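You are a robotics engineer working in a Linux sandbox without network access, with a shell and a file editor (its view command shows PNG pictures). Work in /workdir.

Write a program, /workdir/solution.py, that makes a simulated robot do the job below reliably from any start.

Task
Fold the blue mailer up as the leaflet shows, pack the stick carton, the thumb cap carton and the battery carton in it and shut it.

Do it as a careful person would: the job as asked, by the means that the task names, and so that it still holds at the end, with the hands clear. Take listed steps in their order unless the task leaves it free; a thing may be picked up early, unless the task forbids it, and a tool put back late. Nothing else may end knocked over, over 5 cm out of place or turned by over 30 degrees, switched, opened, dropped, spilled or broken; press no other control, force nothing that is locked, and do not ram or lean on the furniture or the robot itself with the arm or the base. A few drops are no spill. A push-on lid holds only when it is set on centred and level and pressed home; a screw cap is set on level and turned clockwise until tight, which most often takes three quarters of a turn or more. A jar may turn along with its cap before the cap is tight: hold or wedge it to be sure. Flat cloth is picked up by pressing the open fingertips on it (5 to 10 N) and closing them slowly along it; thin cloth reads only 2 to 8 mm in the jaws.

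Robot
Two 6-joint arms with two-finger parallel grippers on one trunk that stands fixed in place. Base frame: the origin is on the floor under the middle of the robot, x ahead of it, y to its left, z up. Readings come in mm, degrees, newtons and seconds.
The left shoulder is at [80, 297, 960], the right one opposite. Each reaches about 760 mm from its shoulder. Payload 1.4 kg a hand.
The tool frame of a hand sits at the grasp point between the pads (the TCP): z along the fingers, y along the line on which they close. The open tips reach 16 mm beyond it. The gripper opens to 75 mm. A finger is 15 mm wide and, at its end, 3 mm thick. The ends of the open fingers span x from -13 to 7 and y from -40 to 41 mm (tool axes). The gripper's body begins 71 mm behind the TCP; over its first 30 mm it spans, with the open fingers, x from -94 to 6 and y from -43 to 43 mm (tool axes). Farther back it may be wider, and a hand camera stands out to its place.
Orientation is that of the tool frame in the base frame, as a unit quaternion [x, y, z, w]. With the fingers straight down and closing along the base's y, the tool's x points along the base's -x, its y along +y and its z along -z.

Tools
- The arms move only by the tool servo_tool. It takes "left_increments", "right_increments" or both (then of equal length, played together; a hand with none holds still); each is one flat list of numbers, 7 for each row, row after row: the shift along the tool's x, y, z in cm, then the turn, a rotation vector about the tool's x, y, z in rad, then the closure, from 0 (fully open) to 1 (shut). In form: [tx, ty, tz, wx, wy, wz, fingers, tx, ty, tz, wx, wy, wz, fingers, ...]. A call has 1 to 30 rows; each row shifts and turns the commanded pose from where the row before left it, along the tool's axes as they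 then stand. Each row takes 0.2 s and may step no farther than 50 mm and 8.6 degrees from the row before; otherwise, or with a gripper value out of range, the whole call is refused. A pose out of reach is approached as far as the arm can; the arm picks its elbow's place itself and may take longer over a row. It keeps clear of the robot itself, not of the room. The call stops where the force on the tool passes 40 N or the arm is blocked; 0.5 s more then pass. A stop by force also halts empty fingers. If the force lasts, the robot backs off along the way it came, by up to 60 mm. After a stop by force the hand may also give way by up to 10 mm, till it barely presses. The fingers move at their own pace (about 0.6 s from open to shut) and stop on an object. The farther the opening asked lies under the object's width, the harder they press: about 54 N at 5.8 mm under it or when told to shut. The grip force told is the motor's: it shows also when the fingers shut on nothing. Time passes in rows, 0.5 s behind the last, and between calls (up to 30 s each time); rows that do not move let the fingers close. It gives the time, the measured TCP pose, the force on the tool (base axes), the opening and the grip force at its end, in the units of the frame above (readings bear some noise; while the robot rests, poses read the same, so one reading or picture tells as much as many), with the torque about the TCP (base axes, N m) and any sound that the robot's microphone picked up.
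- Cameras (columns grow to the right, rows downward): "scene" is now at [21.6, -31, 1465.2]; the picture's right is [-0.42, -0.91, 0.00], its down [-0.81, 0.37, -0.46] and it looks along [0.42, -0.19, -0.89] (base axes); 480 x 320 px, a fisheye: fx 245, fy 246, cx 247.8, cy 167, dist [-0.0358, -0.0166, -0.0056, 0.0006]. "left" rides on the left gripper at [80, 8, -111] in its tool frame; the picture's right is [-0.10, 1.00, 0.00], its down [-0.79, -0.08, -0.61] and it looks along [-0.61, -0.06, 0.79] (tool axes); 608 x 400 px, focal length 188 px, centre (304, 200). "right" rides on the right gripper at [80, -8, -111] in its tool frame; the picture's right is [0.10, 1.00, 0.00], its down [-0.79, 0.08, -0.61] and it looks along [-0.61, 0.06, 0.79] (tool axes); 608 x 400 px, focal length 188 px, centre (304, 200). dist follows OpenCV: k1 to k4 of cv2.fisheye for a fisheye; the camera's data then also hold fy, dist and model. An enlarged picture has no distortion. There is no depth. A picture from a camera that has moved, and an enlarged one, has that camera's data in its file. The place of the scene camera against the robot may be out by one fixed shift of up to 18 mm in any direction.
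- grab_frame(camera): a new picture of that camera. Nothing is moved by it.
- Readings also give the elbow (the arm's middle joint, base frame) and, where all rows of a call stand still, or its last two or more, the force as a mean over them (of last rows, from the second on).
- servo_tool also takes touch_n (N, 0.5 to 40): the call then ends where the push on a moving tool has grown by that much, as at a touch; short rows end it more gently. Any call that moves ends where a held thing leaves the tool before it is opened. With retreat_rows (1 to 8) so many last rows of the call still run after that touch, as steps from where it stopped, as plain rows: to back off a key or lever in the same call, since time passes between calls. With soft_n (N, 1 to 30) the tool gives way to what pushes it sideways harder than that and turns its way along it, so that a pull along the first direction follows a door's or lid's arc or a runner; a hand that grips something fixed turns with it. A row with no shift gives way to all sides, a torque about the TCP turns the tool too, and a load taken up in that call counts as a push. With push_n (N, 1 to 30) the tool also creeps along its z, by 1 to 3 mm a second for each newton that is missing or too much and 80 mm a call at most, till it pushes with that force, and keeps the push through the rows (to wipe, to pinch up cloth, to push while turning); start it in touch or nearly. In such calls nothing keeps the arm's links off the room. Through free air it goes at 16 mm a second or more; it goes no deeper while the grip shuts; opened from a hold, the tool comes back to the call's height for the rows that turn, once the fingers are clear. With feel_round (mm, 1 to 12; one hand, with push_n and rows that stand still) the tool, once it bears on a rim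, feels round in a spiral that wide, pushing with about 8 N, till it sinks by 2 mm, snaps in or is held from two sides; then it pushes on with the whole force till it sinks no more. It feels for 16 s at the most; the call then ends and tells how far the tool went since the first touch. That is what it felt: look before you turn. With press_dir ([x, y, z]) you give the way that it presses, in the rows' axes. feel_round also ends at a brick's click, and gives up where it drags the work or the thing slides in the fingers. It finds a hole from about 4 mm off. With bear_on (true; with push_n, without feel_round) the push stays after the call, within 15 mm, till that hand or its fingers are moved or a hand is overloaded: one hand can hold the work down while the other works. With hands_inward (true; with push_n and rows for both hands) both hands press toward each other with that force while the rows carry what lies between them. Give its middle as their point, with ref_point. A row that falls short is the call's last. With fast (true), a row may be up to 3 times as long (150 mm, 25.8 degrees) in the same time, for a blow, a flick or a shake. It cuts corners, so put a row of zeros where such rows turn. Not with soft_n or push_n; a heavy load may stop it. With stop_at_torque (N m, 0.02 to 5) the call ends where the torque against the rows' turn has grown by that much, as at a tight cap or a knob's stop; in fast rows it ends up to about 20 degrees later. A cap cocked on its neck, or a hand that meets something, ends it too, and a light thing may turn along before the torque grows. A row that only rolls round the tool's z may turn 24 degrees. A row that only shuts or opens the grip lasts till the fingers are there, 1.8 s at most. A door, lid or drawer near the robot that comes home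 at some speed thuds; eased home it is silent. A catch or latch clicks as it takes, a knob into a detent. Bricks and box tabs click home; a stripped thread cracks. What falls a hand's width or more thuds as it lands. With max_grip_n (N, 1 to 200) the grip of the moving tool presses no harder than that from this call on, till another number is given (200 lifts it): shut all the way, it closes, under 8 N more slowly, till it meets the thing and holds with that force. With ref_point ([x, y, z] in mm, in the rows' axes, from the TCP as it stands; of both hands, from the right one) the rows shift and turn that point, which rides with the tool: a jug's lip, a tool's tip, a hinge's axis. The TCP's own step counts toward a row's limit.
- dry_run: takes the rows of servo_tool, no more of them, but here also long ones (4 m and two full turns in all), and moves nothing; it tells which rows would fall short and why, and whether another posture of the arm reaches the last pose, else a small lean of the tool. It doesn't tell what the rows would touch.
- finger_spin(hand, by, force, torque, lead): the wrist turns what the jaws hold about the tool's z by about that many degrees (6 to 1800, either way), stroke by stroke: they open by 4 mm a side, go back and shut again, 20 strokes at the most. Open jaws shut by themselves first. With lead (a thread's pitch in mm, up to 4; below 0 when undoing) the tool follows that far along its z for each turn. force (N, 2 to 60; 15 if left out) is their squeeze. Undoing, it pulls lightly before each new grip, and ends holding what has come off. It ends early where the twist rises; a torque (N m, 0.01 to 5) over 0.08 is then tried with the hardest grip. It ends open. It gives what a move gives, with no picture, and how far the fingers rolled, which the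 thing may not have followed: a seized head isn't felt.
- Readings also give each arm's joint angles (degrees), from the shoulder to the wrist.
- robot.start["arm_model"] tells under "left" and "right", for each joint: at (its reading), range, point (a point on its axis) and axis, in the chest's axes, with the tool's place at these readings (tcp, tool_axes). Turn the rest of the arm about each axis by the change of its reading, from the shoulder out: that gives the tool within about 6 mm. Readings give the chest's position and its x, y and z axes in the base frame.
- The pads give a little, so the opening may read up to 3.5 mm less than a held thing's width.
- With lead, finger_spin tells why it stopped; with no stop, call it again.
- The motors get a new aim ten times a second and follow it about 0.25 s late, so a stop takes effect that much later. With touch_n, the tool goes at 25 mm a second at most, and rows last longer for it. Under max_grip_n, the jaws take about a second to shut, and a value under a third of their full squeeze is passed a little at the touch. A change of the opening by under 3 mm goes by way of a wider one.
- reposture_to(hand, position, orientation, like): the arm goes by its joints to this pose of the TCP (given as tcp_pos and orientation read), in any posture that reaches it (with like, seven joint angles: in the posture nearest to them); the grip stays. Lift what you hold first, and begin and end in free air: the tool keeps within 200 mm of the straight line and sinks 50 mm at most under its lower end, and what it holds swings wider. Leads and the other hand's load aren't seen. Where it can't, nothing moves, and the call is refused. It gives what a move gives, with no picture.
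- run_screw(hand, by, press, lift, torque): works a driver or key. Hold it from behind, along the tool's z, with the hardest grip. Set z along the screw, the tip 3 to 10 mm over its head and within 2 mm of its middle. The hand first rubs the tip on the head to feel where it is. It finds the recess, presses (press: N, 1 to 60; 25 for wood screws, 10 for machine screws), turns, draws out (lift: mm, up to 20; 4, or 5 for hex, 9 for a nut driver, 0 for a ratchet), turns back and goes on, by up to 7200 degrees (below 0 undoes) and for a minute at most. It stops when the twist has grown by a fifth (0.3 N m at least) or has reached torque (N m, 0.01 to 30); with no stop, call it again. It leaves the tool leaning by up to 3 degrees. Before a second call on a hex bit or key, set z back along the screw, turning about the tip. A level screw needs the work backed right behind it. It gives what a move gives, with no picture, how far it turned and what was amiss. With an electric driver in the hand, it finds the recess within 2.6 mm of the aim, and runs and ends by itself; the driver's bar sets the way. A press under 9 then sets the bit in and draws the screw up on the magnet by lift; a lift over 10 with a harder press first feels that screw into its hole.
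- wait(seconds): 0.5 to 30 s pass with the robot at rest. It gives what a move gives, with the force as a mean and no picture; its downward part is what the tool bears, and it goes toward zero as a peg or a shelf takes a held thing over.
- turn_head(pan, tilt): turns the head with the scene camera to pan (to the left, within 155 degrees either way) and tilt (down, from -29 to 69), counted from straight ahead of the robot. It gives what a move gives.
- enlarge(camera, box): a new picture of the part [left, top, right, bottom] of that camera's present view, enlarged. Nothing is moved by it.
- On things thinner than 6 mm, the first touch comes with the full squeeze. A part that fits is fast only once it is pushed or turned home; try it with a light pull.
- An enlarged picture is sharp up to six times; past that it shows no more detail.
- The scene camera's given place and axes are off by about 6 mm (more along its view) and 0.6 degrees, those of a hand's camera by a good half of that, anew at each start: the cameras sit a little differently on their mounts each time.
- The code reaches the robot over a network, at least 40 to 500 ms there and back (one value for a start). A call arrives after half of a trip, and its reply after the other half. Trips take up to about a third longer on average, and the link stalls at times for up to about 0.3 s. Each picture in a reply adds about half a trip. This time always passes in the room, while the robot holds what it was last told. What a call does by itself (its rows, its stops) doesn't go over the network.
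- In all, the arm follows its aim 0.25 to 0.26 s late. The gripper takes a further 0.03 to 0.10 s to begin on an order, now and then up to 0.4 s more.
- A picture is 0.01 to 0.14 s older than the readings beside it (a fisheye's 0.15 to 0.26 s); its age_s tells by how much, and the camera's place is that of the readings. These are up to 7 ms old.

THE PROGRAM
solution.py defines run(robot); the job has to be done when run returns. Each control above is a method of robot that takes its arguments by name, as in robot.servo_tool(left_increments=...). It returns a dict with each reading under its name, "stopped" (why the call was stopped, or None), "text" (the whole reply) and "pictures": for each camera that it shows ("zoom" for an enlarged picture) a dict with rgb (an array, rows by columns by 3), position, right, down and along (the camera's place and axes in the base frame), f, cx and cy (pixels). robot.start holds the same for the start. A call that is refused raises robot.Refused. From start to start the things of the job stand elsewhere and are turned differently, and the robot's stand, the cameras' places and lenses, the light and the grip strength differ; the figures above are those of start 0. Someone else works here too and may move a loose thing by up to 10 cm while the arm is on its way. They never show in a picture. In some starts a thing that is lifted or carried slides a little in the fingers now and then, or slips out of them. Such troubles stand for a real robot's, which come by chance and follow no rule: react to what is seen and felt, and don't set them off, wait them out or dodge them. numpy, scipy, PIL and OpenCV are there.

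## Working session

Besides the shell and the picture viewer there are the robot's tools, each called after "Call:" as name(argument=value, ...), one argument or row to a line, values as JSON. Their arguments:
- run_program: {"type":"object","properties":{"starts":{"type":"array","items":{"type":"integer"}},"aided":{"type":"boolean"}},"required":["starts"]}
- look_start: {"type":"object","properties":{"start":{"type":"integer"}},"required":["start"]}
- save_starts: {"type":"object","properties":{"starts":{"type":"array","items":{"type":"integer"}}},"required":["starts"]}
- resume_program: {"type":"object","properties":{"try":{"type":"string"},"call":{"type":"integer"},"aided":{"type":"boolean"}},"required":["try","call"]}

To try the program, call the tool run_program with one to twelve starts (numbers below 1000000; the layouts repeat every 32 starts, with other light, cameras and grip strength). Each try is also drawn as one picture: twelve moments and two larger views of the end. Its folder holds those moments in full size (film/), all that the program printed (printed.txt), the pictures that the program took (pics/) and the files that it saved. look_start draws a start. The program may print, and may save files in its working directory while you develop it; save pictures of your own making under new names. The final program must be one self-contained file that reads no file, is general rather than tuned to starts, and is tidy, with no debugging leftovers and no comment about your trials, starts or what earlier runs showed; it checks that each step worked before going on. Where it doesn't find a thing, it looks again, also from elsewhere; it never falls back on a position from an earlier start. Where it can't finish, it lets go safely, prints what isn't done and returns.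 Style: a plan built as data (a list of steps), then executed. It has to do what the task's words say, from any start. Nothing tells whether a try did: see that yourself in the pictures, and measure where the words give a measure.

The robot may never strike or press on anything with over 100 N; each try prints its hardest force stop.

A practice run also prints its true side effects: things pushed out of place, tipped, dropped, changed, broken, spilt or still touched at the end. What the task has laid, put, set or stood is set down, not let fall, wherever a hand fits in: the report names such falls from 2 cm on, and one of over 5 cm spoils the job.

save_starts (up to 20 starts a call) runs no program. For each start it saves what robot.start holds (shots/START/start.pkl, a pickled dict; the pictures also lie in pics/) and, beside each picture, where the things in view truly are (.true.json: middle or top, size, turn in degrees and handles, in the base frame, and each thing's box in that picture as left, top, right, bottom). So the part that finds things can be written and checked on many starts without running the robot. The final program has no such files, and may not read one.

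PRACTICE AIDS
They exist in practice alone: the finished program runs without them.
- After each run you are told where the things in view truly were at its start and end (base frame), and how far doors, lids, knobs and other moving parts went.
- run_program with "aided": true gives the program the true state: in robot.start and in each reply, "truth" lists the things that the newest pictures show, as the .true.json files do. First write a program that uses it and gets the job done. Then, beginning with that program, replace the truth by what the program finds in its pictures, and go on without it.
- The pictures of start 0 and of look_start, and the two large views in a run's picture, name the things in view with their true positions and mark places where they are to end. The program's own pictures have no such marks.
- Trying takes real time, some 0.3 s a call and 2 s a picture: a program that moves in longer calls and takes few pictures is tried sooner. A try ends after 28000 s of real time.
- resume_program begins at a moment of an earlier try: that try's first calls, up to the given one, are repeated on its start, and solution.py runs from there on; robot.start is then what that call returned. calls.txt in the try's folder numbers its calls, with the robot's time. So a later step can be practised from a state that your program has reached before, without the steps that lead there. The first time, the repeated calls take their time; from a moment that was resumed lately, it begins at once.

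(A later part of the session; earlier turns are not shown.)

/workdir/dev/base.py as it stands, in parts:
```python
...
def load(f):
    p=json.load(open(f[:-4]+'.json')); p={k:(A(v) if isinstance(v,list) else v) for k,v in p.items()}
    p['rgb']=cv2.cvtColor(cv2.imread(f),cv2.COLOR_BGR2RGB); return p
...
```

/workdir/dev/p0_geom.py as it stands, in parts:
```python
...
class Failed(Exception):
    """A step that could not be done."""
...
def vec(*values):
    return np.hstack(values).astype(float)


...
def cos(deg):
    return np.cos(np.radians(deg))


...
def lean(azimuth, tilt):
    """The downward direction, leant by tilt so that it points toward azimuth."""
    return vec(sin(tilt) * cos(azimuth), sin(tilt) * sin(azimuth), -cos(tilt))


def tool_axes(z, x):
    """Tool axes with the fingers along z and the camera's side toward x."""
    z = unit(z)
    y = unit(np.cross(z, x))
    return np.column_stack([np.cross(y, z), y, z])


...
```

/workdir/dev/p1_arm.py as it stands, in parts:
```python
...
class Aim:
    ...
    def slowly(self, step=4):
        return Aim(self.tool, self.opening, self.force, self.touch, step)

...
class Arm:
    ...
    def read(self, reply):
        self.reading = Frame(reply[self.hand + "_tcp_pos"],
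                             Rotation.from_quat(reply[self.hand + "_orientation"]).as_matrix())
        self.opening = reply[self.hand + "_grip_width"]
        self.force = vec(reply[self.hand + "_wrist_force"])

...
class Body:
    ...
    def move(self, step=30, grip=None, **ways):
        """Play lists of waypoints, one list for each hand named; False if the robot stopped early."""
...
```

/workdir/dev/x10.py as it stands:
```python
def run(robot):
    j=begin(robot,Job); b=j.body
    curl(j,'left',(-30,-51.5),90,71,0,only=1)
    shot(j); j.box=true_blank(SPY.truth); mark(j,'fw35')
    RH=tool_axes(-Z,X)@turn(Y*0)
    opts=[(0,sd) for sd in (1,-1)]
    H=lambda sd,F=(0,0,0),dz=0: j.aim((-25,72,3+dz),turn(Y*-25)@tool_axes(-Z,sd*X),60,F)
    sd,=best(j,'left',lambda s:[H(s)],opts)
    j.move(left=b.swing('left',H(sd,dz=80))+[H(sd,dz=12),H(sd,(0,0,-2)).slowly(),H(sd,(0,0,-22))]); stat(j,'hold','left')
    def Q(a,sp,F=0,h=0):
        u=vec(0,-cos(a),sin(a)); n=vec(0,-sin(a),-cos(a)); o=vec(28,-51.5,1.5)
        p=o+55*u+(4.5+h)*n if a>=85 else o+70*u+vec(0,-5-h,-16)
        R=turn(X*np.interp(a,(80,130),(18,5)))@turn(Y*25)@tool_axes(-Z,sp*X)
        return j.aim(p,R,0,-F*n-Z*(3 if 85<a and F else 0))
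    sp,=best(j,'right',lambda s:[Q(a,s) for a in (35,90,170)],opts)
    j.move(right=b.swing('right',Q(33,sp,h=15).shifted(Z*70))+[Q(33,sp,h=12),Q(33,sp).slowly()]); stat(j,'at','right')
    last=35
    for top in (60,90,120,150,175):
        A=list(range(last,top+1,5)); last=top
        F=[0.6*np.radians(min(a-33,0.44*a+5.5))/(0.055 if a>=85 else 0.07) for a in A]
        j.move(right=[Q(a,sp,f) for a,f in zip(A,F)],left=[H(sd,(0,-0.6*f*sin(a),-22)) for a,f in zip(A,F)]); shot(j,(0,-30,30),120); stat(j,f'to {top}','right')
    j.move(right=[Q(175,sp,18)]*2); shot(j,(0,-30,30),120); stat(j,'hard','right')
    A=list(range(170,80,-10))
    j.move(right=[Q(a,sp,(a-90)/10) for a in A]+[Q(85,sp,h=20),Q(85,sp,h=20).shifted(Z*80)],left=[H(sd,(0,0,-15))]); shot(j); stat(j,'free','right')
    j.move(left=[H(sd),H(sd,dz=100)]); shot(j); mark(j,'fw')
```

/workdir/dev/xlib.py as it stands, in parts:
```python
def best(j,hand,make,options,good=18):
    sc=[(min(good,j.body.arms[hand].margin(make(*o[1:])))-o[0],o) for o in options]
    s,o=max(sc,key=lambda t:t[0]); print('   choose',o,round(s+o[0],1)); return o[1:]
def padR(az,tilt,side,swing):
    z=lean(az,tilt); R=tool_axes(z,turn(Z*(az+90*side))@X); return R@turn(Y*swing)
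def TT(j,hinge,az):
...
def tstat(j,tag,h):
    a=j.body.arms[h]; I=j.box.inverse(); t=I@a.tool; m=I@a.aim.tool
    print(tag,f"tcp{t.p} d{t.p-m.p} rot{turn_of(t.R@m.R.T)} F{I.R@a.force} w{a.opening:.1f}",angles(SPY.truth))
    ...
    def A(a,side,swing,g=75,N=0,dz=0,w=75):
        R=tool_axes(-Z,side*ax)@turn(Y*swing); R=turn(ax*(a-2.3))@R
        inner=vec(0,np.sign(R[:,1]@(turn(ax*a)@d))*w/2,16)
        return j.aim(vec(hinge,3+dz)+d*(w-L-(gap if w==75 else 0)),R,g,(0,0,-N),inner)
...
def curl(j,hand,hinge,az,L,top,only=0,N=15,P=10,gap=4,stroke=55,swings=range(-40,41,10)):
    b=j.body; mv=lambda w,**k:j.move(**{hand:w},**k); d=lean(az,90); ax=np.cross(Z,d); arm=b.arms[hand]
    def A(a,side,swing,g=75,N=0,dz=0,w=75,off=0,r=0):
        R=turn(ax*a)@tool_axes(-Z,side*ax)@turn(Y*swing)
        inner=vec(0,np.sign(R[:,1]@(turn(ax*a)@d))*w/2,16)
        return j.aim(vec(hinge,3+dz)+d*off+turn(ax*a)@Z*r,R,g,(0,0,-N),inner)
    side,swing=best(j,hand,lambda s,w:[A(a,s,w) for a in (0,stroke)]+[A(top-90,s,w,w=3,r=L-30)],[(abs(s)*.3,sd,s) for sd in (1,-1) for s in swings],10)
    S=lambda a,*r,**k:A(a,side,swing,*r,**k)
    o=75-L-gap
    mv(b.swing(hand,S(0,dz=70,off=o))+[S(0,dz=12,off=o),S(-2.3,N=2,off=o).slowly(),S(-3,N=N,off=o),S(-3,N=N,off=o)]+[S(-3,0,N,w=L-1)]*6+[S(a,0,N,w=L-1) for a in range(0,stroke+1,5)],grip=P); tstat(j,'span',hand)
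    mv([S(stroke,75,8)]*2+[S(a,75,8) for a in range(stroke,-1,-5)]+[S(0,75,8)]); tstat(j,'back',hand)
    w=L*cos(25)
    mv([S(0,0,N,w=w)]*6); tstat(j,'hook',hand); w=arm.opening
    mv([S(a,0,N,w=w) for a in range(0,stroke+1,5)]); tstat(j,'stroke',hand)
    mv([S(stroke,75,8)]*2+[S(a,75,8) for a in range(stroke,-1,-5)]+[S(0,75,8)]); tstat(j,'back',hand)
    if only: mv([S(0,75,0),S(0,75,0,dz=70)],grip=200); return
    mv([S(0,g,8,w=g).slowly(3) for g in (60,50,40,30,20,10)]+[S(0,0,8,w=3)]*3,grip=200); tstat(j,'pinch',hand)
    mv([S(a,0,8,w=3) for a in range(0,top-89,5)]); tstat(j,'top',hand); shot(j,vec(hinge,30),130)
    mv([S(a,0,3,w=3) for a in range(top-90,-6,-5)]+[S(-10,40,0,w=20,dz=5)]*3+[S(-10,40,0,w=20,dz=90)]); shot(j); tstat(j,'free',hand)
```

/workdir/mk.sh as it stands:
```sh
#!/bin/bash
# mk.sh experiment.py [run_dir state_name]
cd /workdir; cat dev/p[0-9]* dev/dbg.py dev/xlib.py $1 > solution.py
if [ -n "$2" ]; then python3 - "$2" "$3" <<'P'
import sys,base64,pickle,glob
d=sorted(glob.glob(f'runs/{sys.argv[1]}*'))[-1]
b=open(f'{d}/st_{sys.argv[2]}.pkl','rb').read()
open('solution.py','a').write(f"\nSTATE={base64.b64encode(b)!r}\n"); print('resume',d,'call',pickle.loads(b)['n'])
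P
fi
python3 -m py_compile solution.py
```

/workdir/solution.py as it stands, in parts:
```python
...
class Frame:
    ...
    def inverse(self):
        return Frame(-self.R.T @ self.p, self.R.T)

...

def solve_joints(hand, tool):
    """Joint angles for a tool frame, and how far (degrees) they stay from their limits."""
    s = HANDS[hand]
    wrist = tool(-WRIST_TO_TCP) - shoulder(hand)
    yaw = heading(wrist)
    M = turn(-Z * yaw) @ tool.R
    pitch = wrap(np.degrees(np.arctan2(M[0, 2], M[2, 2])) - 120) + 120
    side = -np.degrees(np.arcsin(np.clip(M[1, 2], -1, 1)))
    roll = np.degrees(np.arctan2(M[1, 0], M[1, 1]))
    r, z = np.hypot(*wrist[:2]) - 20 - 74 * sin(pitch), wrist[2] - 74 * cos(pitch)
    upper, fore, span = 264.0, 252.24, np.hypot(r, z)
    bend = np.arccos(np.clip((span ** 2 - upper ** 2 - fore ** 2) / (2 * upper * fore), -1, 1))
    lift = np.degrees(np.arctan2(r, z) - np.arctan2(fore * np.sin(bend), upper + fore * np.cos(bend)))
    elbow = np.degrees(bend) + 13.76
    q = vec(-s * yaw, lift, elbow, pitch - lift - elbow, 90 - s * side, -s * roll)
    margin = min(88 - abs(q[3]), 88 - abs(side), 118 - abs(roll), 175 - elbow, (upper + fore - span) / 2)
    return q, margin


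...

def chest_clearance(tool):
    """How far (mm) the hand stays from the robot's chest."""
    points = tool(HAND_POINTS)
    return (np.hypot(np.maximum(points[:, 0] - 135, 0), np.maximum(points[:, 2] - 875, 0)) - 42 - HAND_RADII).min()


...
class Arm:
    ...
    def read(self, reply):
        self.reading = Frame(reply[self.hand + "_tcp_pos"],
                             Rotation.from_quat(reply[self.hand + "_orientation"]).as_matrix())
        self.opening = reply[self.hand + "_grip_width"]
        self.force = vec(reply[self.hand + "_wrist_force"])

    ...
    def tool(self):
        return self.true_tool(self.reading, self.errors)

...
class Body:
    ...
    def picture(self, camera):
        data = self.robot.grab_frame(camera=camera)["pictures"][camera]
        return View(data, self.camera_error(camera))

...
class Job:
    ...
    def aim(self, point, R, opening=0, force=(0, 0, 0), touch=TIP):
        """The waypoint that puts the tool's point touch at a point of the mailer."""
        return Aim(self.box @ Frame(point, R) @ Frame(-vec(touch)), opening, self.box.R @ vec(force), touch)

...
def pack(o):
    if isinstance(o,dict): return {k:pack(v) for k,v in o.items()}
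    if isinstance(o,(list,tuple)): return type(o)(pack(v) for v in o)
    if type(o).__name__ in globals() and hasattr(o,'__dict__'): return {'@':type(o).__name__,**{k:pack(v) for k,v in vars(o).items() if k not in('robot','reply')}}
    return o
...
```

Call:
resume_program(
  try="014_start11",
  call=34,
  aided=true,
)

```text
start 11: the program ran to its end; ended at 129 s after 27 calls; force stops 2, the hardest at 40 N; side effects: none; picture: runs/029_start11/film.png
truly, at the start (base frame, mm): blue mailer middle [407.0, 59.0, 741.0], turned -83.0 degrees; stick carton middle [381.0, -243.0, 748.0], turned 163.0 degrees; blue mailer inside top [411.0, 59.0, 743.0], turned -83.0 degrees; thumb cap carton middle [583.0, -174.0, 748.0], turned 2.0 degrees; battery carton middle [354.0, -139.0, 748.0], turned -106.0 degrees; blue mailer front wall middle [321.0, 48.0, 741.0], turned to 0.0 degrees (shut 90.0, open 0.0); blue mailer right front ear middle [336.0, -59.0, 741.0], turned to -0.0 degrees (shut 90.0, open 0.0); blue mailer left front ear middle [308.0, 155.0, 741.0], turned to -0.0 degrees (shut 90.0, open 0.0); blue mailer right inner wall middle [432.0, -140.0, 741.0], turned to -0.0 degrees (shut 90.0, open 0.0); blue mailer right wall top middle [428.0, -103.0, 741.0], turned to -0.0 degrees (shut 90.0, open 0.0); blue mailer right outer wall middle [423.0, -64.0, 741.0], turned to -0.0 degrees (shut 90.0, open 0.0); blue mailer left outer wall middle [391.0, 182.0, 741.0], turned to -0.0 degrees (shut 90.0, open 0.0); blue mailer left wall top middle [386.0, 220.0, 741.0], turned to -0.0 degrees (shut 90.0, open 0.0); blue mailer back wall middle [493.0, 70.0, 741.0], turned to -0.0 degrees (shut 90.0, open 0.0); blue mailer right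 back ear middle [505.0, -37.0, 741.0], turned to 0.0 degrees (shut 90.0, open 0.0); blue mailer left inner wall middle [381.0, 258.0, 741.0], turned to -0.0 degrees (shut 90.0, open 0.0)
truly, at the end (base frame, mm): blue mailer middle [432.0, 65.0, 741.0], turned -75.0 degrees; stick carton middle [381.0, -243.0, 748.0], turned 163.0 degrees; blue mailer inside top [435.0, 66.0, 743.0], turned -75.0 degrees; thumb cap carton middle [583.0, -174.0, 748.0], turned 2.0 degrees; battery carton middle [348.0, -141.0, 748.0], turned -99.0 degrees; blue mailer back wall middle [516.0, 87.0, 741.0], turned to -0.0 degrees (shut 90.0, open 0.0); blue mailer left back ear middle [487.0, 190.0, 742.0], turned to 0.2 degrees (shut 90.0, open 0.0); blue mailer front wall middle [349.0, 43.0, 752.0], turned to 16.6 degrees (shut 90.0, open 0.0); blue mailer lid middle [598.0, 108.0, 742.0], turned to 0.1 degrees (shut 90.0, open 0.0); blue mailer right front ear middle [377.0, -61.0, 751.0], turned to 0.3 degrees (shut 90.0, open 0.0); blue mailer left lid wing middle [572.0, 208.0, 742.0], turned to 0.2 degrees (shut 90.0, open 0.0); blue mailer left outer wall middle [400.0, 185.0, 742.0], turned to 0.3 degrees (shut 90.0, open 0.0); blue mailer right back ear middle [542.0, -18.0, 742.0], turned to 0.1 degrees (shut 90.0, open 0.0); blue mailer right outer wall middle [463.0, -55.0, 742.0], turned to 0.4 degrees (shut 90.0, open 0.0); blue mailer right lid wing middle [624.0, 8.0, 742.0], turned to 0.1 degrees (shut 90.0, open 0.0); blue mailer left wall top middle [390.0, 222.0, 742.0], turned to -0.0 degrees (shut 90.0, open 0.0)
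truly, parts that move: blue mailer front wall turns from 90 (shut) to 0 (open) degrees: 0 at the start, 0 to 31 on the way, 16.6 at the end; blue mailer right front ear turns from 90 (shut) to 0 (open) degrees: -0 at the start, -0 to 0.3 on the way, 0.3 at the end; blue mailer left front ear turns from 90 (shut) to 0 (open) degrees: -0 at the start, -0 to 0.2 on the way, 0.2 at the end; blue mailer right inner wall turns from 90 (shut) to 0 (open) degrees: -0 at the start, -0 to -0 on the way, -0 at the end; blue mailer right wall top turns from 90 (shut) to 0 (open) degrees: -0 at the start, -0.1 to -0 on the way, -0 at the end; blue mailer right outer wall turns from 90 (shut) to 0 (open) degrees: -0 at the start, -0 to 1.1 on the way, 0.4 at the end; blue mailer left outer wall turns from 90 (shut) to 0 (open) degrees: -0 at the start, -0 to 1.5 on the way, 0.3 at the end; blue mailer left wall top turns from 90 (shut) to 0 (open) degrees: -0 at the start, -0 to -0 on the way, -0 at the end
   choose (0.0, 1, 0) -33.9
STOPPED stopped in row 13 (left hand): the force on the tool passed its limit at 40 N (the readings are from after the stop); the commanded pose is now the measured one
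span tcp[-36.8 -75.8  42.4] d[0. 0. 0.] rot[0. 0. 0.] F[1.2 2.  1.2] w65.4 M(406,59,742) -82 t0 FW=14
STOPPED ['left hand out of reach, approached as far as the arm can: row 1 (row 1: joint 4 at its end (1 is at the shoulder); short by 14.0 mm and 4.0 degrees)']
back tcp[-33.6 -72.   37.9] d[0. 0. 0.] rot[0. 0. 0.] F[ 0.1  0.9 -0.5] w50.2 M(406,59,742) -82 t0 FW=14
hook tcp[-31.1 -79.   18.6] d[-1.1  4.7 -0.4] rot[-0.4 -0.  -0.7] F[-1.1  0.9 11. ] w13.7 M(401,57,748) -82 t8 BW=-1 FW=8 LOW=2 ROW=1
STOPPED stopped in row 10 (left hand): the force on the tool passed its limit at 40 N (the readings are from after the stop); the commanded pose is now the measured one
stroke tcp[-35.8 -73.9  21.5] d[0. 0. 0.] rot[0. 0. 0.] F[1.6 1.9 1.2] w0.0 M(395,60,742) -82 t0 FW=10
STOPPED ['left hand out of reach, approached as far as the arm can: row 1 (row 1: joint 4 at its end (1 is at the shoulder); short by 9.0 mm and 4.0 degrees)']
back tcp[-35.1 -77.3  26.2] d[0. 0. 0.] rot[0. 0. 0.] F[-0.5 -0.3  4.3] w24.3 M(398,59,748) -82 t7 BW=-1 FW=7 LOW=1 ROW=1
## fw35 call 42 M(431,65,742) -75 t0 FW=13
   choose (0, -1) 18
hold tip[-12.2  80.7   2.1] aim[-25.  72.   3.] F[-3.2 -1.6 26.8] w60 M(431,65,742) -75 t0 FW=13
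   choose (0, 1) 18
at tip[  29.6 -123.2   18. ] aim[  28.  -115.2   23.6] F[-1.3 -1.3  1. ] w0 M(431,65,741) -75 t0 FW=13
to 60 tip[  31.7 -112.3   39.9] aim[ 28.  -91.5  46.1] F[-0.  -6.3  0.7] w0 M(431,65,741) -75 t0 FW=31
to 90 tip[ 36.8 -13.9  72.6] aim[ 28.  -56.   56.5] F[ 1.5 -4.1  0.5] w0 M(431,65,742) -75 t0 FW=17
to 120 tip[49.8 10.7 44.5] aim[ 28.  -27.9  51.4] F[ 1.  -3.2 -0.2] w0 M(431,65,742) -75 t0 FW=17
to 150 tip[53.7  6.7 25.5] aim[28.  -6.1 32.9] F[  4.7 -10.4  13.5] w0 M(431,65,742) -75 t0 FW=17
to 175 tip[48.1 -0.6 21.7] aim[28.   2.9 10.8] F[  8.2 -13.8  26.6] w0 M(431,65,742) -75 t0 FW=17
hard tip[48.6 -2.3 18. ] aim[28.   2.9 10.8] F[  7.6 -13.9  27.5] w0 M(431,65,742) -75 t0 FW=17
free tip[ 30.1 -79.7 132.7] aim[ 28.  -80.7 134.2] F[ 0.7 -1.2 -2.3] w0 M(431,65,742) -75 t0 FW=17
## fw call 61 M(432,65,741) -75 t0 FW=17
```

```bash
cd /workdir && python3 - <<'P'
s=open('dev/xlib.py').read()
s=s.replace("+[A(top-90,s,w,w=3,r=L-30)]","+[A(top-90,s,w,w=3,r=L-30)]*(not only)")
s=s.replace("round(s+o[0],1)); return o[1:]","round(s+o[0],1))\n    if s+o[0]<0: raise Failed('reach')\n    return o[1:]")
open('dev/xlib.py','w').write(s)
P
./mk.sh dev/x10.py 014 cal
```

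```text
resume runs/014_start11 call 34
```

Call:
resume_program(
  try="014_start11",
  call=34,
  aided=true,
)

```text
start 11: the program ran to its end; ended at 135 s after 27 calls; force stops 1, the hardest at 40 N; side effects: none; picture: runs/030_start11/film.png
truly, at the start (base frame, mm): blue mailer middle [407.0, 59.0, 741.0], turned -83.0 degrees; stick carton middle [381.0, -243.0, 748.0], turned 163.0 degrees; blue mailer inside top [411.0, 59.0, 743.0], turned -83.0 degrees; thumb cap carton middle [583.0, -174.0, 748.0], turned 2.0 degrees; battery carton middle [354.0, -139.0, 748.0], turned -106.0 degrees; blue mailer front wall middle [321.0, 48.0, 741.0], turned to 0.0 degrees (shut 90.0, open 0.0); blue mailer right front ear middle [336.0, -59.0, 741.0], turned to -0.0 degrees (shut 90.0, open 0.0); blue mailer left front ear middle [308.0, 155.0, 741.0], turned to -0.0 degrees (shut 90.0, open 0.0); blue mailer right inner wall middle [432.0, -140.0, 741.0], turned to -0.0 degrees (shut 90.0, open 0.0); blue mailer right wall top middle [428.0, -103.0, 741.0], turned to -0.0 degrees (shut 90.0, open 0.0); blue mailer right outer wall middle [423.0, -64.0, 741.0], turned to -0.0 degrees (shut 90.0, open 0.0); blue mailer left outer wall middle [391.0, 182.0, 741.0], turned to -0.0 degrees (shut 90.0, open 0.0); blue mailer left wall top middle [386.0, 220.0, 741.0], turned to -0.0 degrees (shut 90.0, open 0.0); blue mailer back wall middle [493.0, 70.0, 741.0], turned to -0.0 degrees (shut 90.0, open 0.0); blue mailer right back ear middle [505.0, -37.0, 741.0], turned to 0.0 degrees (shut 90.0, open 0.0); blue mailer left inner wall middle [381.0, 258.0, 741.0], turned to -0.0 degrees (shut 90.0, open 0.0)
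truly, at the end (base frame, mm): blue mailer middle [419.0, 58.0, 742.0], turned -82.0 degrees; stick carton middle [381.0, -243.0, 748.0], turned 163.0 degrees; blue mailer inside top [423.0, 58.0, 743.0], turned -82.0 degrees; thumb cap carton middle [583.0, -174.0, 748.0], turned 2.0 degrees; battery carton middle [354.0, -139.0, 748.0], turned -106.0 degrees; blue mailer front wall middle [334.0, 46.0, 742.0], turned to 0.1 degrees (shut 90.0, open 0.0); blue mailer right front ear middle [350.0, -61.0, 742.0], turned to 0.1 degrees (shut 90.0, open 0.0); blue mailer back wall middle [506.0, 70.0, 742.0], turned to -0.0 degrees (shut 90.0, open 0.0); blue mailer right outer wall middle [437.0, -65.0, 742.0], turned to 0.0 degrees (shut 90.0, open 0.0); blue mailer lid middle [590.0, 82.0, 742.0], turned to 0.0 degrees (shut 90.0, open 0.0); blue mailer left back ear middle [489.0, 176.0, 742.0], turned to 0.2 degrees (shut 90.0, open 0.0); blue mailer left front ear middle [320.0, 152.0, 742.0], turned to 0.1 degrees (shut 90.0, open 0.0); blue mailer left lid wing middle [575.0, 184.0, 742.0], turned to 0.4 degrees (shut 90.0, open 0.0); blue mailer right wall top middle [442.0, -103.0, 742.0], turned to 0.0 degrees (shut 90.0, open 0.0); blue mailer right back ear middle [519.0, -37.0, 742.0], turned to 0.1 degrees (shut 90.0, open 0.0); blue mailer left outer wall middle [402.0, 181.0, 742.0], turned to 0.0 degrees (shut 90.0, open 0.0)
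truly, parts that move: blue mailer front wall turns from 90 (shut) to 0 (open) degrees: 0 at the start, 0 to 0.4 on the way, 0.1 at the end; blue mailer right front ear turns from 90 (shut) to 0 (open) degrees: -0 at the start, -0 to 0.1 on the way, 0.1 at the end; blue mailer left front ear turns from 90 (shut) to 0 (open) degrees: -0 at the start, -0 to 0.1 on the way, 0.1 at the end; blue mailer right inner wall turns from 90 (shut) to 0 (open) degrees: -0 at the start, -0 to -0 on the way, -0 at the end; blue mailer right wall top turns from 90 (shut) to 0 (open) degrees: -0 at the start, -0 to -0 on the way, 0 at the end; blue mailer right outer wall turns from 90 (shut) to 0 (open) degrees: -0 at the start, -0 to 0.1 on the way, 0 at the end; blue mailer left outer wall turns from 90 (shut) to 0 (open) degrees: -0 at the start, -0 to 0.1 on the way, 0 at the end; blue mailer left wall top turns from 90 (shut) to 0 (open) degrees: -0 at the start, -0 to -0 on the way, -0 at the end
   choose (12.0, 1, -40) 10.0
STOPPED stopped in row 10 (left hand): the force on the tool passed its limit at 40 N (the readings are from after the stop); the commanded pose is now the measured one
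span tcp[-36.5 -84.1  18.2] d[0. 0. 0.] rot[0. 0. 0.] F[0.4 0.3 0.4] w68.4 M(415,55,742) -82 t0 
back tcp[-38.6 -92.2  19.2] d[ 1.7 -3.2  3.9] rot[-0.7 -0.9  0.1] F[-0.3 -0.6 10.6] w74.5 M(415,55,742) -82 t0 
hook tcp[-39.5 -83.4  17.4] d[0.8 0.3 2.1] rot[-0.5 -0.4  1. ] F[-2.9 -1.3 19.6] w44.1 M(413,55,742) -82 t0 
stroke tcp[-46.6 -57.7  12.5] d[ -6.3  -3.6 -15.6] rot[0.5 1.1 0.1] F[ 1.9 -1.5 10. ] w0.0 M(412,55,742) -82 t0 
back tcp[ -41.4 -102.2   20.6] d[ -1.1 -13.2   5.3] rot[-3.5 -0.4  0.2] F[-3.  -2.5 17.3] w74.1 M(412,56,742) -82 t0 
## fw35 call 42 M(415,55,742) -82 t0 
   choose (0, -1) 18
hold tip[-36.4  63.9   0.8] aim[-25.  72.   3.] F[-0.1 -3.3 27.9] w59 M(415,55,742) -82 t0 
   choose (0, 1) 18
at tip[  29.  -117.2   20.7] aim[  28.  -115.2   23.6] F[ 1.  -2.6  0.3] w0 M(415,55,742) -82 t0 
to 60 tip[ 22.  -68.   62.2] aim[ 28.  -91.5  46.1] F[ 0.7 -1.8  0. ] w0 M(415,55,742) -82 t0 
to 90 tip[ 37.3 -14.7  69.3] aim[ 28.  -56.   56.5] F[ 1.4 -2.7  0.3] w0 M(415,55,742) -82 t0 
to 120 tip[51.2 11.2 44.2] aim[ 28.  -27.9  51.4] F[ 1.  -2.6  0.9] w0 M(415,55,742) -82 t0 
to 150 tip[52.5  1.  27.6] aim[28.  -6.1 32.9] F[  5.1 -12.6  16.5] w0 M(418,56,742) -82 t0 
to 175 tip[45.5 -7.1 18.9] aim[28.   2.9 10.8] F[ 4.  -3.4 14.1] w0 M(418,57,741) -82 t0 
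hard tip[46.  -7.5 18.2] aim[28.   2.9 10.8] F[ 5.5 -5.3 16.2] w0 M(418,57,741) -82 t0 
free tip[ 25.7 -83.9 162.9] aim[ 28.  -80.7 134.2] F[ 0.6 -1.1 -2.3] w0 M(419,58,742) -82 t0 
## fw call 61 M(419,58,742) -82 t0
```

```bash
cd /workdir && cat dev/x6.py; grep -l "span\|to 55" runs/02*/printed.txt; head -20 runs/024_start11/printed.txt; sed -n 30,45p runs/030_start11/calls.txt
```

```text
def span(j,hand,hinge,az,L,tops,N=15,P=10,gap=4):
    b=j.body; mv=lambda w,**k:j.move(**{hand:w},**k); d=lean(az,90); ax=np.cross(Z,d)
    def A(a,side,swing,g=75,N=0,dz=0,w=75):
        R=tool_axes(-Z,side*ax)@turn(Y*swing); R=turn(ax*(a-2.3))@R
        inner=vec(0,np.sign(R[:,1]@(turn(ax*a)@d))*w/2,16)
        return j.aim(vec(hinge,3+dz)+d*(w-L-(gap if w==75 else 0)),R,g,(0,0,-N),inner)
    side,swing=best(j,hand,lambda s,w:[A(a,s,w) for a in (0,tops[-1])],[(abs(s)*.5,sd,s) for sd in (1,-1) for s in range(-30,31,10)])
    S=lambda a,*r,**k:A(a,side,swing,*r,**k)
    mv(b.swing(hand,S(0,dz=70))+[S(0,dz=12),S(0,N=2).slowly(),S(-1,N=N),S(-1,N=N)]); tstat(j,'down',hand)
    w=L-1
    mv([S(-1,0,N,w=w)]*6,grip=P); tstat(j,'shut',hand)
    last=0
    for top in tops:
        mv([S(a,0,N,w=w) for a in range(last+5,top+1,5)]); tstat(j,f'to {top}',hand); last=top
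    shot(j,vec(hinge,30),110)
    mv([S(top-8,0,N,w=w),S(top-15,0,N/2,w=w),S(top-15,75,0,w=w),S(top-15,75,0,w=w),S(0,dz=70),S(0,dz=100)],grip=200); shot(j); tstat(j,'away',hand)
def run(robot):
    j=begin(robot,Job); b=j.body
    span(j,'left',(30,-51.5),90,70.7,(10,25,40,55))
    b.robot.wait(seconds=25); shot(j); stat(j,'   wait')
runs/024_start11/printed.txt
runs/025_start11/printed.txt
runs/026_start11/printed.txt
runs/028_start11/printed.txt
runs/029_start11/printed.txt
   choose (15.0, 1, -30) 4.2
down tcp[ 19.4 -94.5  16.4] d[-2.6 -5.1  1.7] rot[-0.8  0.7  0.1] F[-3.5 -3.2 24.3] w74.5 M(407,59,741) -83 t0 
shut tcp[ 18.4 -90.6  16.2] d[-3.6 -2.5  1.4] rot[-0.4  0.7  0.6] F[-4.5 -5.2 21.4] w68.0 M(407,59,742) -83 t0 
to 10 tcp[ 18.5 -86.6  23. ] d[-3.5 -1.4  1.6] rot[0.2 1.  0.4] F[-2.5 -3.7 19.3] w67.3 M(407,59,741) -83 t0 FW=11
to 25 tcp[ 18.5 -78.5  31.1] d[-3.5  0.8  1.9] rot[0.5 0.7 0.2] F[-2.5 -3.4 18.9] w67.3 M(407,59,741) -83 t0 FW=26
to 40 tcp[ 19.5 -69.1  36.7] d[-2.5  2.5  1.4] rot[ 0.9  1.  -0.2] F[-0.5 -2.3 16.9] w66.9 M(407,59,741) -83 t0 FW=40
to 55 tcp[ 21.1 -59.2  40. ] d[-0.9  3.4  0.8] rot[ 1.   0.4 -0.3] F[-0.7 -1.8 15.5] w66.9 M(407,59,741) -83 t0 FW=55
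STOPPED stopped in row 4 (left hand): the held thing left the tool; the commanded pose is now the measured one
away tcp[  8.3 -76.1  25. ] d[0. 0. 0.] rot[0. 0. 0.] F[-0.8 -3.   1.4] w0.0 M(420,68,744) -81 t3 BW=-1 FW=10 LOW=1 ROW=1
   wait  M(420,68,744) -81 t3 BW=-1 FW=10 LOW=1 ROW=1
30 69.2 s servo_tool
31 69.4 s grab_frame
32 73.9 s servo_tool
33 75.4 s turn_head
34 75.5 s grab_frame
35 82.2 s servo_tool
36 84.8 s servo_tool
37 90.3 s servo_tool
38 92.7 s servo_tool
39 95.8 s servo_tool
40 99.6 s servo_tool
41 101.3 s servo_tool
42 101.4 s enlarge
43 106.5 s servo_tool
44 113.4 s servo_tool
45 115.6 s servo_tool
```

View /workdir/runs/030_start11/film.png

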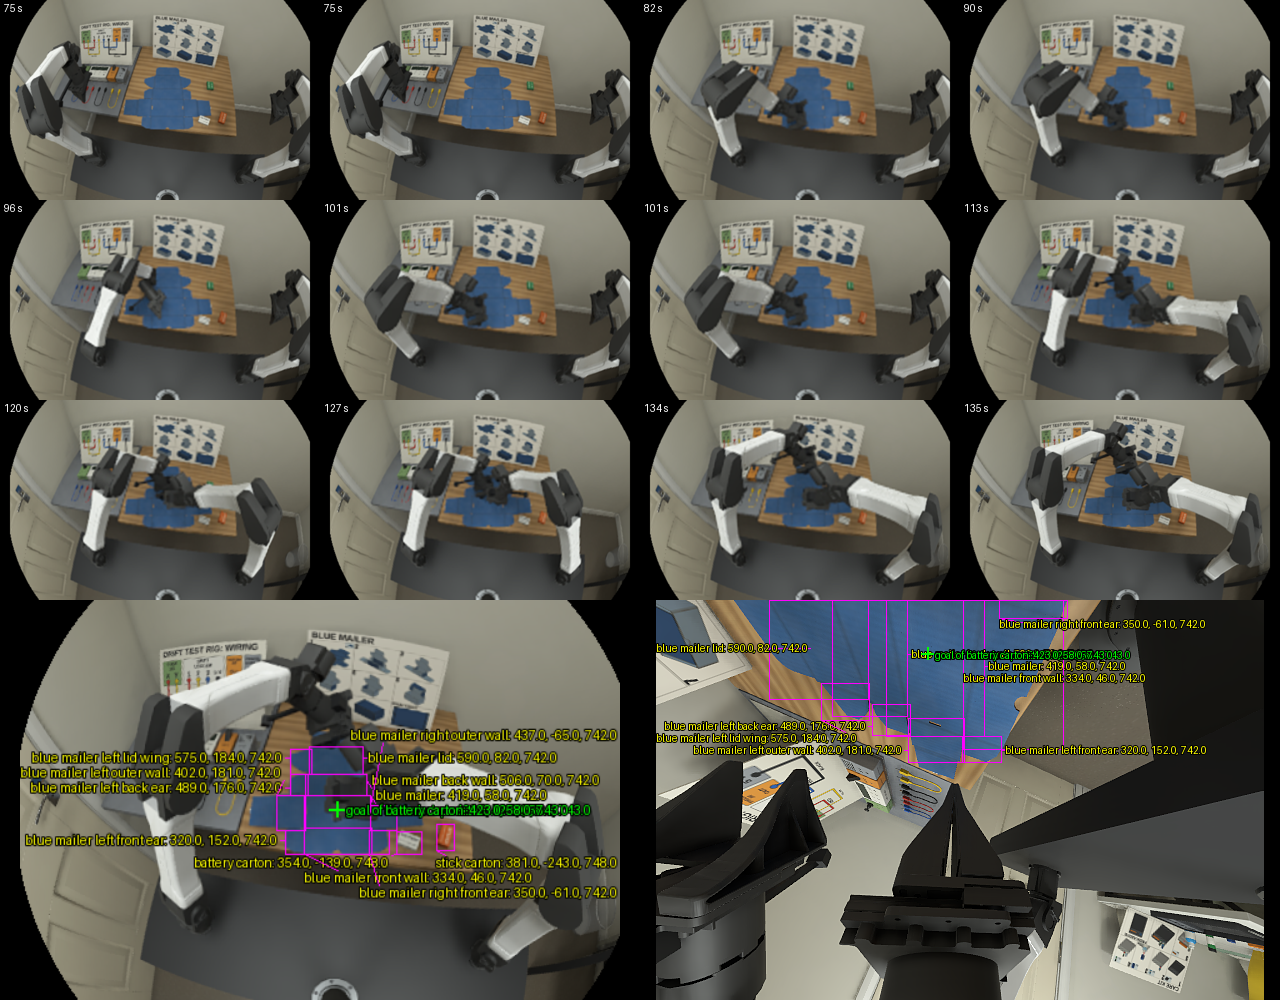

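```bash
cd /workdir && cat > dev/fake.py <<'E'
"""offline run of solution.py against a kinematic stub: prints out-of-reach rows and row counts"""
import sys,pickle,numpy as np,os
from scipy.spatial.transform import Rotation
src=open('/workdir/solution.py').read(); G={'__name__':'sol'}; exec(src,G)
Frame,turn=G['Frame'],G['turn']
class Fake:
    def __init__(s):
        s.start=pickle.load(open('/workdir/shots/11/start.pkl','rb')); s.n=0; s.job=None; s.w={'left':75,'right':75}
    def reply(s):
        r=dict(s.start); b=s.job.body; r['text']=''; r['stopped']=None
        for h,a in b.arms.items():
            t=G['chain'](h,a.joints)[0]
            r[h+'_tcp_pos']=t.p; r[h+'_orientation']=Rotation.from_matrix(t.R).as_quat(); r[h+'_grip_width']=a.aim.opening; r[h+'_wrist_force']=[0,0,0]
        B=s.job.box; r['truth']=[dict(name='blue mailer',centre=list(B.p),yaw=G['heading'](B.R[:,0]),tilt=0)]
        r['pictures']=dict(r['pictures'],zoom=r['pictures']['scene'])
        return r
    def servo_tool(s,**k):
        s.n+=1
        if '-v' in sys.argv: print('   [call',s.n,{a:len(v)//7 for a,v in k.items() if 'incr' in a},']')
        return s.reply()
    def __getattr__(s,k): return lambda **kw: s.reply()
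F=Fake()
ob=G['begin']
def begin(robot,make):
    j=ob(robot,make); F.job=j; G['SPY'].truth=F.reply()['truth']; return j
G['begin']=begin
G['mark']=lambda j,n:print('##',n)
orows=G['Arm'].rows_to; cnt={'left':0,'right':0}
def rows_to(a,aim):
    r=orows(a,aim); m=G['solve_joints'](a.hand,a.command)[1]; c=G['chest_clearance'](a.command); cnt[a.hand]+=len(r)
    if min(m,c)<3: print(f'   !! {a.hand} margin {m:.0f} chest {c:.0f} at',F.job.box.inverse()(aim.tool.p))
    if '-r' in sys.argv: print('      row',cnt[a.hand],a.hand,F.job.box.inverse()(aim.tool(aim.touch)),aim.opening,aim.force)
    return r
G['Arm'].rows_to=rows_to
os.chdir('/tmp'); G['run'](F)
E
python3 dev/fake.py -v -r | head -60
```

```text
   choose (12.0, 1, -40) 10.0
      row 1 left [-346.3  -86.2  206.8] 37.5 [0. 0. 0.]
      row 2 left [-337.3  -78.1  199.6] 75.0 [0. 0. 0.]
      row 3 left [-327.5  -70.9  192.7] 75.0 [0. 0. 0.]
      row 4 left [-317.6  -63.7  185.8] 75.0 [0. 0. 0.]
      row 5 left [-307.   -57.6  179.2] 75.0 [0. 0. 0.]
      row 6 left [-296.3  -51.5  172.5] 75.0 [0. 0. 0.]
      row 7 left [-284.9  -46.5  166.2] 75.0 [0. 0. 0.]
      row 8 left [-273.5  -41.6  159.9] 75.0 [0. 0. 0.]
      row 9 left [-261.6  -37.9  153.8] 75.0 [0. 0. 0.]
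      row 10 left [-249.6  -34.2  147.8] 75.0 [0. 0. 0.]
      row 11 left [-237.2  -31.7  142.2] 75.0 [0. 0. 0.]
      row 12 left [-224.8  -29.3  136.5] 75.0 [0. 0. 0.]
      row 13 left [-212.1  -28.3  131.2] 75.0 [0. 0. 0.]
      row 14 left [-199.4  -27.2  125.8] 75.0 [0. 0. 0.]
      row 15 left [-186.6  -27.5  120.9] 75.0 [0. 0. 0.]
      row 16 left [-173.7  -27.8  115.9] 75.0 [0. 0. 0.]
      row 17 left [-160.9  -29.6  111.3] 75.0 [0. 0. 0.]
      row 18 left [-148.   -31.3  106.8] 75.0 [0. 0. 0.]
      row 19 left [-135.3  -34.4  102.6] 75.0 [0. 0. 0.]
      row 20 left [-122.6  -37.5   98.4] 75.0 [0. 0. 0.]
      row 21 left [-110.2  -42.    94.6] 75.0 [0. 0. 0.]
      row 22 left [-97.8 -46.5  90.8] 75.0 [0. 0. 0.]
      row 23 left [-85.8 -52.3  87.4] 75.0 [0. 0. 0.]
      row 24 left [-73.9 -58.1  84. ] 75.0 [0. 0. 0.]
      row 25 left [-62.5 -65.2  81.1] 75.0 [0. 0. 0.]
      row 26 left [-51.2 -72.3  78.1] 75.0 [0. 0. 0.]
      row 27 left [-40.6 -80.7  75.5] 75.0 [0. 0. 0.]
      row 28 left [-30. -89.  73.] 75.0 [0. 0. 0.]
      row 29 left [-30.  -70.2  44. ] 75.0 [0. 0. 0.]
      row 30 left [-30.  -51.5  15. ] 75.0 [0. 0. 0.]
      row 31 left [-30.  -51.5  12. ] 75.0 [ 0.   0.  -0.5]
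      row 32 left [-30.  -51.5   9. ] 75.0 [ 0.  0. -1.]
      row 33 left [-30.  -51.5   6. ] 75.0 [ 0.   0.  -1.5]
      row 34 left [-30.  -51.5   3. ] 75.0 [ 0.  0. -2.]
      row 35 left [-30.  -51.5   3. ] 75.0 [ 0.   0.  -6.3]
      row 36 left [-30.  -51.5   3. ] 75.0 [  0.    0.  -10.7]
      row 37 left [-30.  -51.5   3. ] 75.0 [  0.   0. -15.]
      row 38 left [-30.  -51.5   3. ] 75.0 [  0.   0. -15.]
      row 39 left [-30.  -51.5   3. ] 0.0 [  0.   0. -15.]
      row 40 left [-30.  -51.5   3. ] 0.0 [  0.   0. -15.]
      row 41 left [-30.  -51.5   3. ] 0.0 [  0.   0. -15.]
      row 42 left [-30.  -51.5   3. ] 0.0 [  0.   0. -15.]
      row 43 left [-30.  -51.5   3. ] 0.0 [  0.   0. -15.]
      row 44 left [-30.  -51.5   3. ] 0.0 [  0.   0. -15.]
      row 45 left [-30.  -51.5   3. ] 0.0 [  0.   0. -15.]
      row 46 left [-30.  -51.5   3. ] 0.0 [  0.   0. -15.]
      row 47 left [-30.  -51.5   3. ] 0.0 [  0.   0. -15.]
      row 48 left [-30.  -51.5   3. ] 0.0 [  0.   0. -15.]
      row 49 left [-30.  -51.5   3. ] 0.0 [  0.   0. -15.]
      row 50 left [-30.  -51.5   3. ] 0.0 [  0.   0. -15.]
      row 51 left [-30.  -51.5   3. ] 0.0 [  0.   0. -15.]
      row 52 left [-30.  -51.5   3. ] 0.0 [  0.   0. -15.]
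      row 53 left [-30.  -51.5   3. ] 0.0 [  0.   0. -15.]
      row 54 left [-30.  -51.5   3. ] 0.0 [  0.   0. -15.]
      row 55 left [-30.  -51.5   3. ] 0.0 [  0.   0. -15.]
      row 56 left [-30.  -51.5   3. ] 0.0 [  0.   0. -15.]
   [call 1 {'left_increments': 30} ]
   [call 2 {'left_increments': 26} ]
span tcp[-40.3 -61.5  38.6] d[-0.  -0.  -0.1] rot[-0. -0.  0.] F[0. 0. 0.] w0.0 M(407,59,740) -83 t0 Traceback (most recent call last):
  File "/workdir/dev/fake.py", line 35, in <module>
    os.chdir('/tmp'); G['run'](F)
                      ~~~~~~~~^^^
  File "<string>", line 656, in run
  File "<string>", line 514, in move
  File "<string>", line 281, in move
  File "/workdir/dev/fake.py", line 32, in rows_to
    if '-r' in sys.argv: print('      row',cnt[a.hand],a.hand,F.job.box.inverse()(aim.tool(aim.touch)),aim.opening,aim.force)
                         ~~~~~^^^^^^^^^^^^^^^^^^^^^^^^^^^^^^^^^^^^^^^^^^^^^^^^^^^^^^^^^^^^^^^^^^^^^^^^^^^^^^^^^^^^^^^^^^^^^^^
BrokenPipeError: [Errno 32] Broken pipe
```

```bash
cd /workdir && cat >> dev/xlib.py <<'E'
def lift(j,hand,hinge,az,L,strokes=(55,),N=11,P=7,gap=4,swings=range(-30,31,10),sides=(1,-1)):
    b=j.body; mv=lambda w,**k:j.move(**{hand:w},**k); d=lean(az,90); ax=np.cross(Z,d); arm=b.arms[hand]
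    def A(a,side,swing,g=75,N=0,dz=0,w=75,off=0):
        R=turn(ax*a)@tool_axes(-Z,side*ax)@turn(Y*swing)
        inner=vec(-7*np.sign(swing)*min(1,abs(swing)/10),np.sign(R[:,1]@(turn(ax*a)@d))*w/2,16)
        return j.aim(vec(hinge,3+dz)+d*off,R,g,(0,0,-N),inner)
    side,swing=best(j,hand,lambda s,w:[A(a,s,w) for a in (0,max(strokes))],[(abs(s)*.3,sd,s) for sd in sides for s in swings],10)
    S=lambda a,*r,**k:A(a,side,swing,*r,**k)
    o=75-L-gap
    mv(b.swing(hand,S(0,dz=70,off=o))+[S(0,dz=12,off=o),S(-2.3,N=2,off=o).slowly(),S(-3,N=6,off=o)]); tstat(j,'down',hand)
    for i,stroke in enumerate(strokes):
        w=L-1 if i==0 else L*cos(25); a0=-3 if i==0 else 0
        mv([S(a0,0,7,w=w)]*7,grip=P); tstat(j,'shut',hand); w=arm.opening
        mv([S(a0,0,N,w=w)]+[S(a,0,N,w=w) for a in range(0,stroke+1,5)]); tstat(j,'stroke',hand)
        mv([S(stroke,75,6)]*2+[S(a,75,6) for a in range(stroke,-1,-5)]+[S(0,75,6)])
    mv([S(0,75,0),S(0,75,0,dz=70)],grip=200)
E
sed -i "s/curl(j,'left',(-30,-51.5),90,71,0,only=1)/lift(j,'left',(-30,-51.5),90,71,(50,50))/" dev/x10.py && ./mk.sh dev/x10.py 014 cal && python3 dev/fake.py | cut -c1-100
```

```text
resume runs/014_start11 call 34
   choose (9.0, 1, -30) 8.3
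down tcp[-32.  -89.9  18.3] d[-0.  -0.  -0.1] rot[-0.  0. -0.] F[0. 0. 0.] w75.0 M(407,59,740) -83 t
shut tcp[-32.  -87.4  18.4] d[-0.  -0.  -0.1] rot[-0.  0. -0.] F[0. 0. 0.] w0.0 M(407,59,740) -83 t0
stroke tcp[-31.9 -38.2  14.1] d[ 0. -0. -0.] rot[-0. -0.  0.] F[0. 0. 0.] w0.0 M(407,59,740) -83 t0 
shut tcp[-32.  -83.7  20.3] d[-0.  -0.  -0.1] rot[-0.  0. -0.] F[0. 0. 0.] w0.0 M(407,59,740) -83 t0
stroke tcp[-31.9 -38.2  14.1] d[ 0. -0. -0.] rot[-0. -0.  0.] F[0. 0. 0.] w0.0 M(407,59,740) -83 t0 
## fw35
   choose (0, -1) 18
hold tip[-25.   72.    2.9] aim[-25.  72.   3.] F[0. 0. 0.] w60 M(407,59,740) -83 t0 
   choose (0, 1) 18
at tip[  28.1 -115.3   23.4] aim[  28.  -115.2   23.6] F[0. 0. 0.] w0 M(407,59,740) -83 t0 
to 60 tip[ 28.1 -91.6  45.9] aim[ 28.  -91.5  46.1] F[0. 0. 0.] w0 M(407,59,740) -83 t0 
to 90 tip[ 28.1 -56.1  56.3] aim[ 28.  -56.   56.5] F[0. 0. 0.] w0 M(407,59,740) -83 t0 
to 120 tip[ 28.1 -28.   51.2] aim[ 28.  -27.9  51.4] F[0. 0. 0.] w0 M(407,59,740) -83 t0 
to 150 tip[28.1 -6.2 32.7] aim[28.  -6.1 32.9] F[0. 0. 0.] w0 M(407,59,740) -83 t0 
to 175 tip[28.1  2.8 10.6] aim[28.   2.9 10.8] F[0. 0. 0.] w0 M(407,59,740) -83 t0 
hard tip[28.1  2.8 10.6] aim[28.   2.9 10.8] F[0. 0. 0.] w0 M(407,59,740) -83 t0 
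free tip[ 28.1 -80.8 133.9] aim[ 28.  -80.7 134.2] F[0. 0. 0.] w0 M(407,59,740) -83 t0 
## fw
```

Call:
resume_program(
  try="014_start11",
  call=34,
  aided=true,
)

```text
start 11: the program ran to its end; ended at 134 s after 29 calls; force stops 0; side effects: none; picture: runs/031_start11/film.png
truly, at the start (base frame, mm): blue mailer middle [407.0, 59.0, 741.0], turned -83.0 degrees; stick carton middle [381.0, -243.0, 748.0], turned 163.0 degrees; blue mailer inside top [411.0, 59.0, 743.0], turned -83.0 degrees; thumb cap carton middle [583.0, -174.0, 748.0], turned 2.0 degrees; battery carton middle [354.0, -139.0, 748.0], turned -106.0 degrees; blue mailer front wall middle [321.0, 48.0, 741.0], turned to 0.0 degrees (shut 90.0, open 0.0); blue mailer right front ear middle [336.0, -59.0, 741.0], turned to -0.0 degrees (shut 90.0, open 0.0); blue mailer left front ear middle [308.0, 155.0, 741.0], turned to -0.0 degrees (shut 90.0, open 0.0); blue mailer right inner wall middle [432.0, -140.0, 741.0], turned to -0.0 degrees (shut 90.0, open 0.0); blue mailer right wall top middle [428.0, -103.0, 741.0], turned to -0.0 degrees (shut 90.0, open 0.0); blue mailer right outer wall middle [423.0, -64.0, 741.0], turned to -0.0 degrees (shut 90.0, open 0.0); blue mailer left outer wall middle [391.0, 182.0, 741.0], turned to -0.0 degrees (shut 90.0, open 0.0); blue mailer left wall top middle [386.0, 220.0, 741.0], turned to -0.0 degrees (shut 90.0, open 0.0); blue mailer back wall middle [493.0, 70.0, 741.0], turned to -0.0 degrees (shut 90.0, open 0.0); blue mailer right back ear middle [505.0, -37.0, 741.0], turned to 0.0 degrees (shut 90.0, open 0.0); blue mailer left inner wall middle [381.0, 258.0, 741.0], turned to -0.0 degrees (shut 90.0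, open 0.0)
truly, at the end (base frame, mm): blue mailer middle [406.0, 58.0, 742.0], turned -82.0 degrees; stick carton middle [381.0, -243.0, 748.0], turned 163.0 degrees; blue mailer inside top [410.0, 59.0, 743.0], turned -82.0 degrees; thumb cap carton middle [583.0, -174.0, 748.0], turned 2.0 degrees; battery carton middle [354.0, -139.0, 748.0], turned -106.0 degrees; blue mailer back wall middle [492.0, 70.0, 742.0], turned to -0.0 degrees (shut 90.0, open 0.0); blue mailer front wall middle [353.0, 51.0, 777.0], turned to 87.9 degrees (shut 90.0, open 0.0); blue mailer right front ear middle [358.0, -55.0, 775.0], turned to -23.1 degrees (shut 90.0, open 0.0); blue mailer left back ear middle [476.0, 176.0, 742.0], turned to 0.2 degrees (shut 90.0, open 0.0); blue mailer lid middle [577.0, 81.0, 742.0], turned to 0.1 degrees (shut 90.0, open 0.0); blue mailer left outer wall middle [389.0, 181.0, 742.0], turned to 0.1 degrees (shut 90.0, open 0.0); blue mailer left lid wing middle [562.0, 183.0, 742.0], turned to 0.2 degrees (shut 90.0, open 0.0); blue mailer left front ear middle [331.0, 155.0, 775.0], turned to -23.1 degrees (shut 90.0, open 0.0); blue mailer right back ear middle [505.0, -37.0, 742.0], turned to 0.1 degrees (shut 90.0, open 0.0); blue mailer left wall top middle [384.0, 220.0, 742.0], turned to -0.0 degrees (shut 90.0, open 0.0); blue mailer right outer wall middle [422.0, -65.0, 742.0], turned to 0.0 degrees (shut 90.0, open 0.0)
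truly, parts that move: blue mailer front wall turns from 90 (shut) to 0 (open) degrees: 0 at the start, 0 to 151.4 on the way, 87.9 at the end; blue mailer right front ear turns from 90 (shut) to 0 (open) degrees: -0 at the start, -46 to -0 on the way, -23.1 at the end; blue mailer left front ear turns from 90 (shut) to 0 (open) degrees: -0 at the start, -46 to -0 on the way, -23.1 at the end; blue mailer right inner wall turns from 90 (shut) to 0 (open) degrees: -0 at the start, -0 to -0 on the way, -0 at the end; blue mailer right wall top turns from 90 (shut) to 0 (open) degrees: -0 at the start, -0 to -0 on the way, -0 at the end; blue mailer right outer wall turns from 90 (shut) to 0 (open) degrees: -0 at the start, -0 to 0.1 on the way, 0 at the end; blue mailer left outer wall turns from 90 (shut) to 0 (open) degrees: -0 at the start, -0 to 0.2 on the way, 0.1 at the end; blue mailer left wall top turns from 90 (shut) to 0 (open) degrees: -0 at the start, -0 to -0 on the way, -0 at the end
   choose (9.0, 1, -30) 8.3
down tcp[-35.  -93.9  18.1] d[-3.  -4.  -0.3] rot[-0.7  0.7  0.5] F[-2.1 -1.5 13.4] w74.9 M(407,59,741) -83 t0 
shut tcp[-35.9 -89.9  18. ] d[-3.9 -2.6 -0.5] rot[-0.6  1.2  0.7] F[-3.1 -4.7 11.2] w66.9 M(407,58,742) -83 t0 
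stroke tcp[-35.5 -60.   40.7] d[-3.5 -0.3  0.9] rot[ 0.   0.8 -0.4] F[-1.4 -3.7 11. ] w66.9 M(407,58,741) -83 t0 FW=53
shut tcp[-33.1 -87.3  20.5] d[-1.2 -3.6  0.1] rot[-0.5  0.1 -0.2] F[-0.7 -2.3  9. ] w65.0 M(406,58,742) -82 t0 FW=21
stroke tcp[-32.4 -58.6  40.1] d[-0.4  0.5  1.1] rot[ 0.6 -0.5 -1. ] F[-0.2 -2.7 11.4] w61.9 M(406,58,741) -82 t0 FW=70
## fw35 call 44 M(405,58,742) -82 t0 FW=33
   choose (0, -1) 18
hold tip[-29.   67.1   1. ] aim[-25.  72.   3.] F[ 0.1 -1.6 25.3] w60 M(405,58,741) -82 t0 FW=33
   choose (0, 1) 18
at tip[  27.9 -116.6   22.3] aim[  28.  -115.2   23.6] F[ 0.8 -1.5 -0.3] w0 M(405,58,741) -82 t0 FW=33
to 60 tip[ 30.1 -82.3  53.3] aim[ 28.  -91.5  46.1] F[ 1.5 -3.7  0.3] w0 M(405,58,742) -82 t0 FW=64
to 90 tip[ 35.6 -33.2  61.8] aim[ 28.  -56.   56.5] F[ 1.3 -4.8  1.6] w0 M(406,58,742) -82 t0 FW=110
to 120 tip[45.7 -5.2 47.8] aim[ 28.  -27.9  51.4] F[ 0.1 -6.9  3.7] w0 M(406,58,741) -82 t0 FW=138 LFE=-5 RFE=-5
to 150 tip[45.6  2.6 34.3] aim[28.  -6.1 32.9] F[ 1.9 -6.2 14.9] w0 M(406,58,741) -82 t0 FW=151 LFE=-39 RFE=-39
to 175 tip[44.5 -1.7 25. ] aim[28.   2.9 10.8] F[  9.  -11.9  29.9] w0 M(406,58,741) -82 t0 FW=151 LFE=-46 RFE=-46
hard tip[44.8 -2.1 24.6] aim[28.   2.9 10.8] F[  9.  -12.8  31. ] w0 M(406,58,741) -82 t0 FW=151 LFE=-46 RFE=-46
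free tip[ 29.8 -80.8 132.7] aim[ 28.  -80.7 134.2] F[-0.3 -0.1 -2.5] w0 M(406,58,741) -82 t0 FW=88 LFE=-23 RFE=-23
## fw call 63 M(406,58,742) -82 t0 FW=88 LFE=-23 RFE=-23
```

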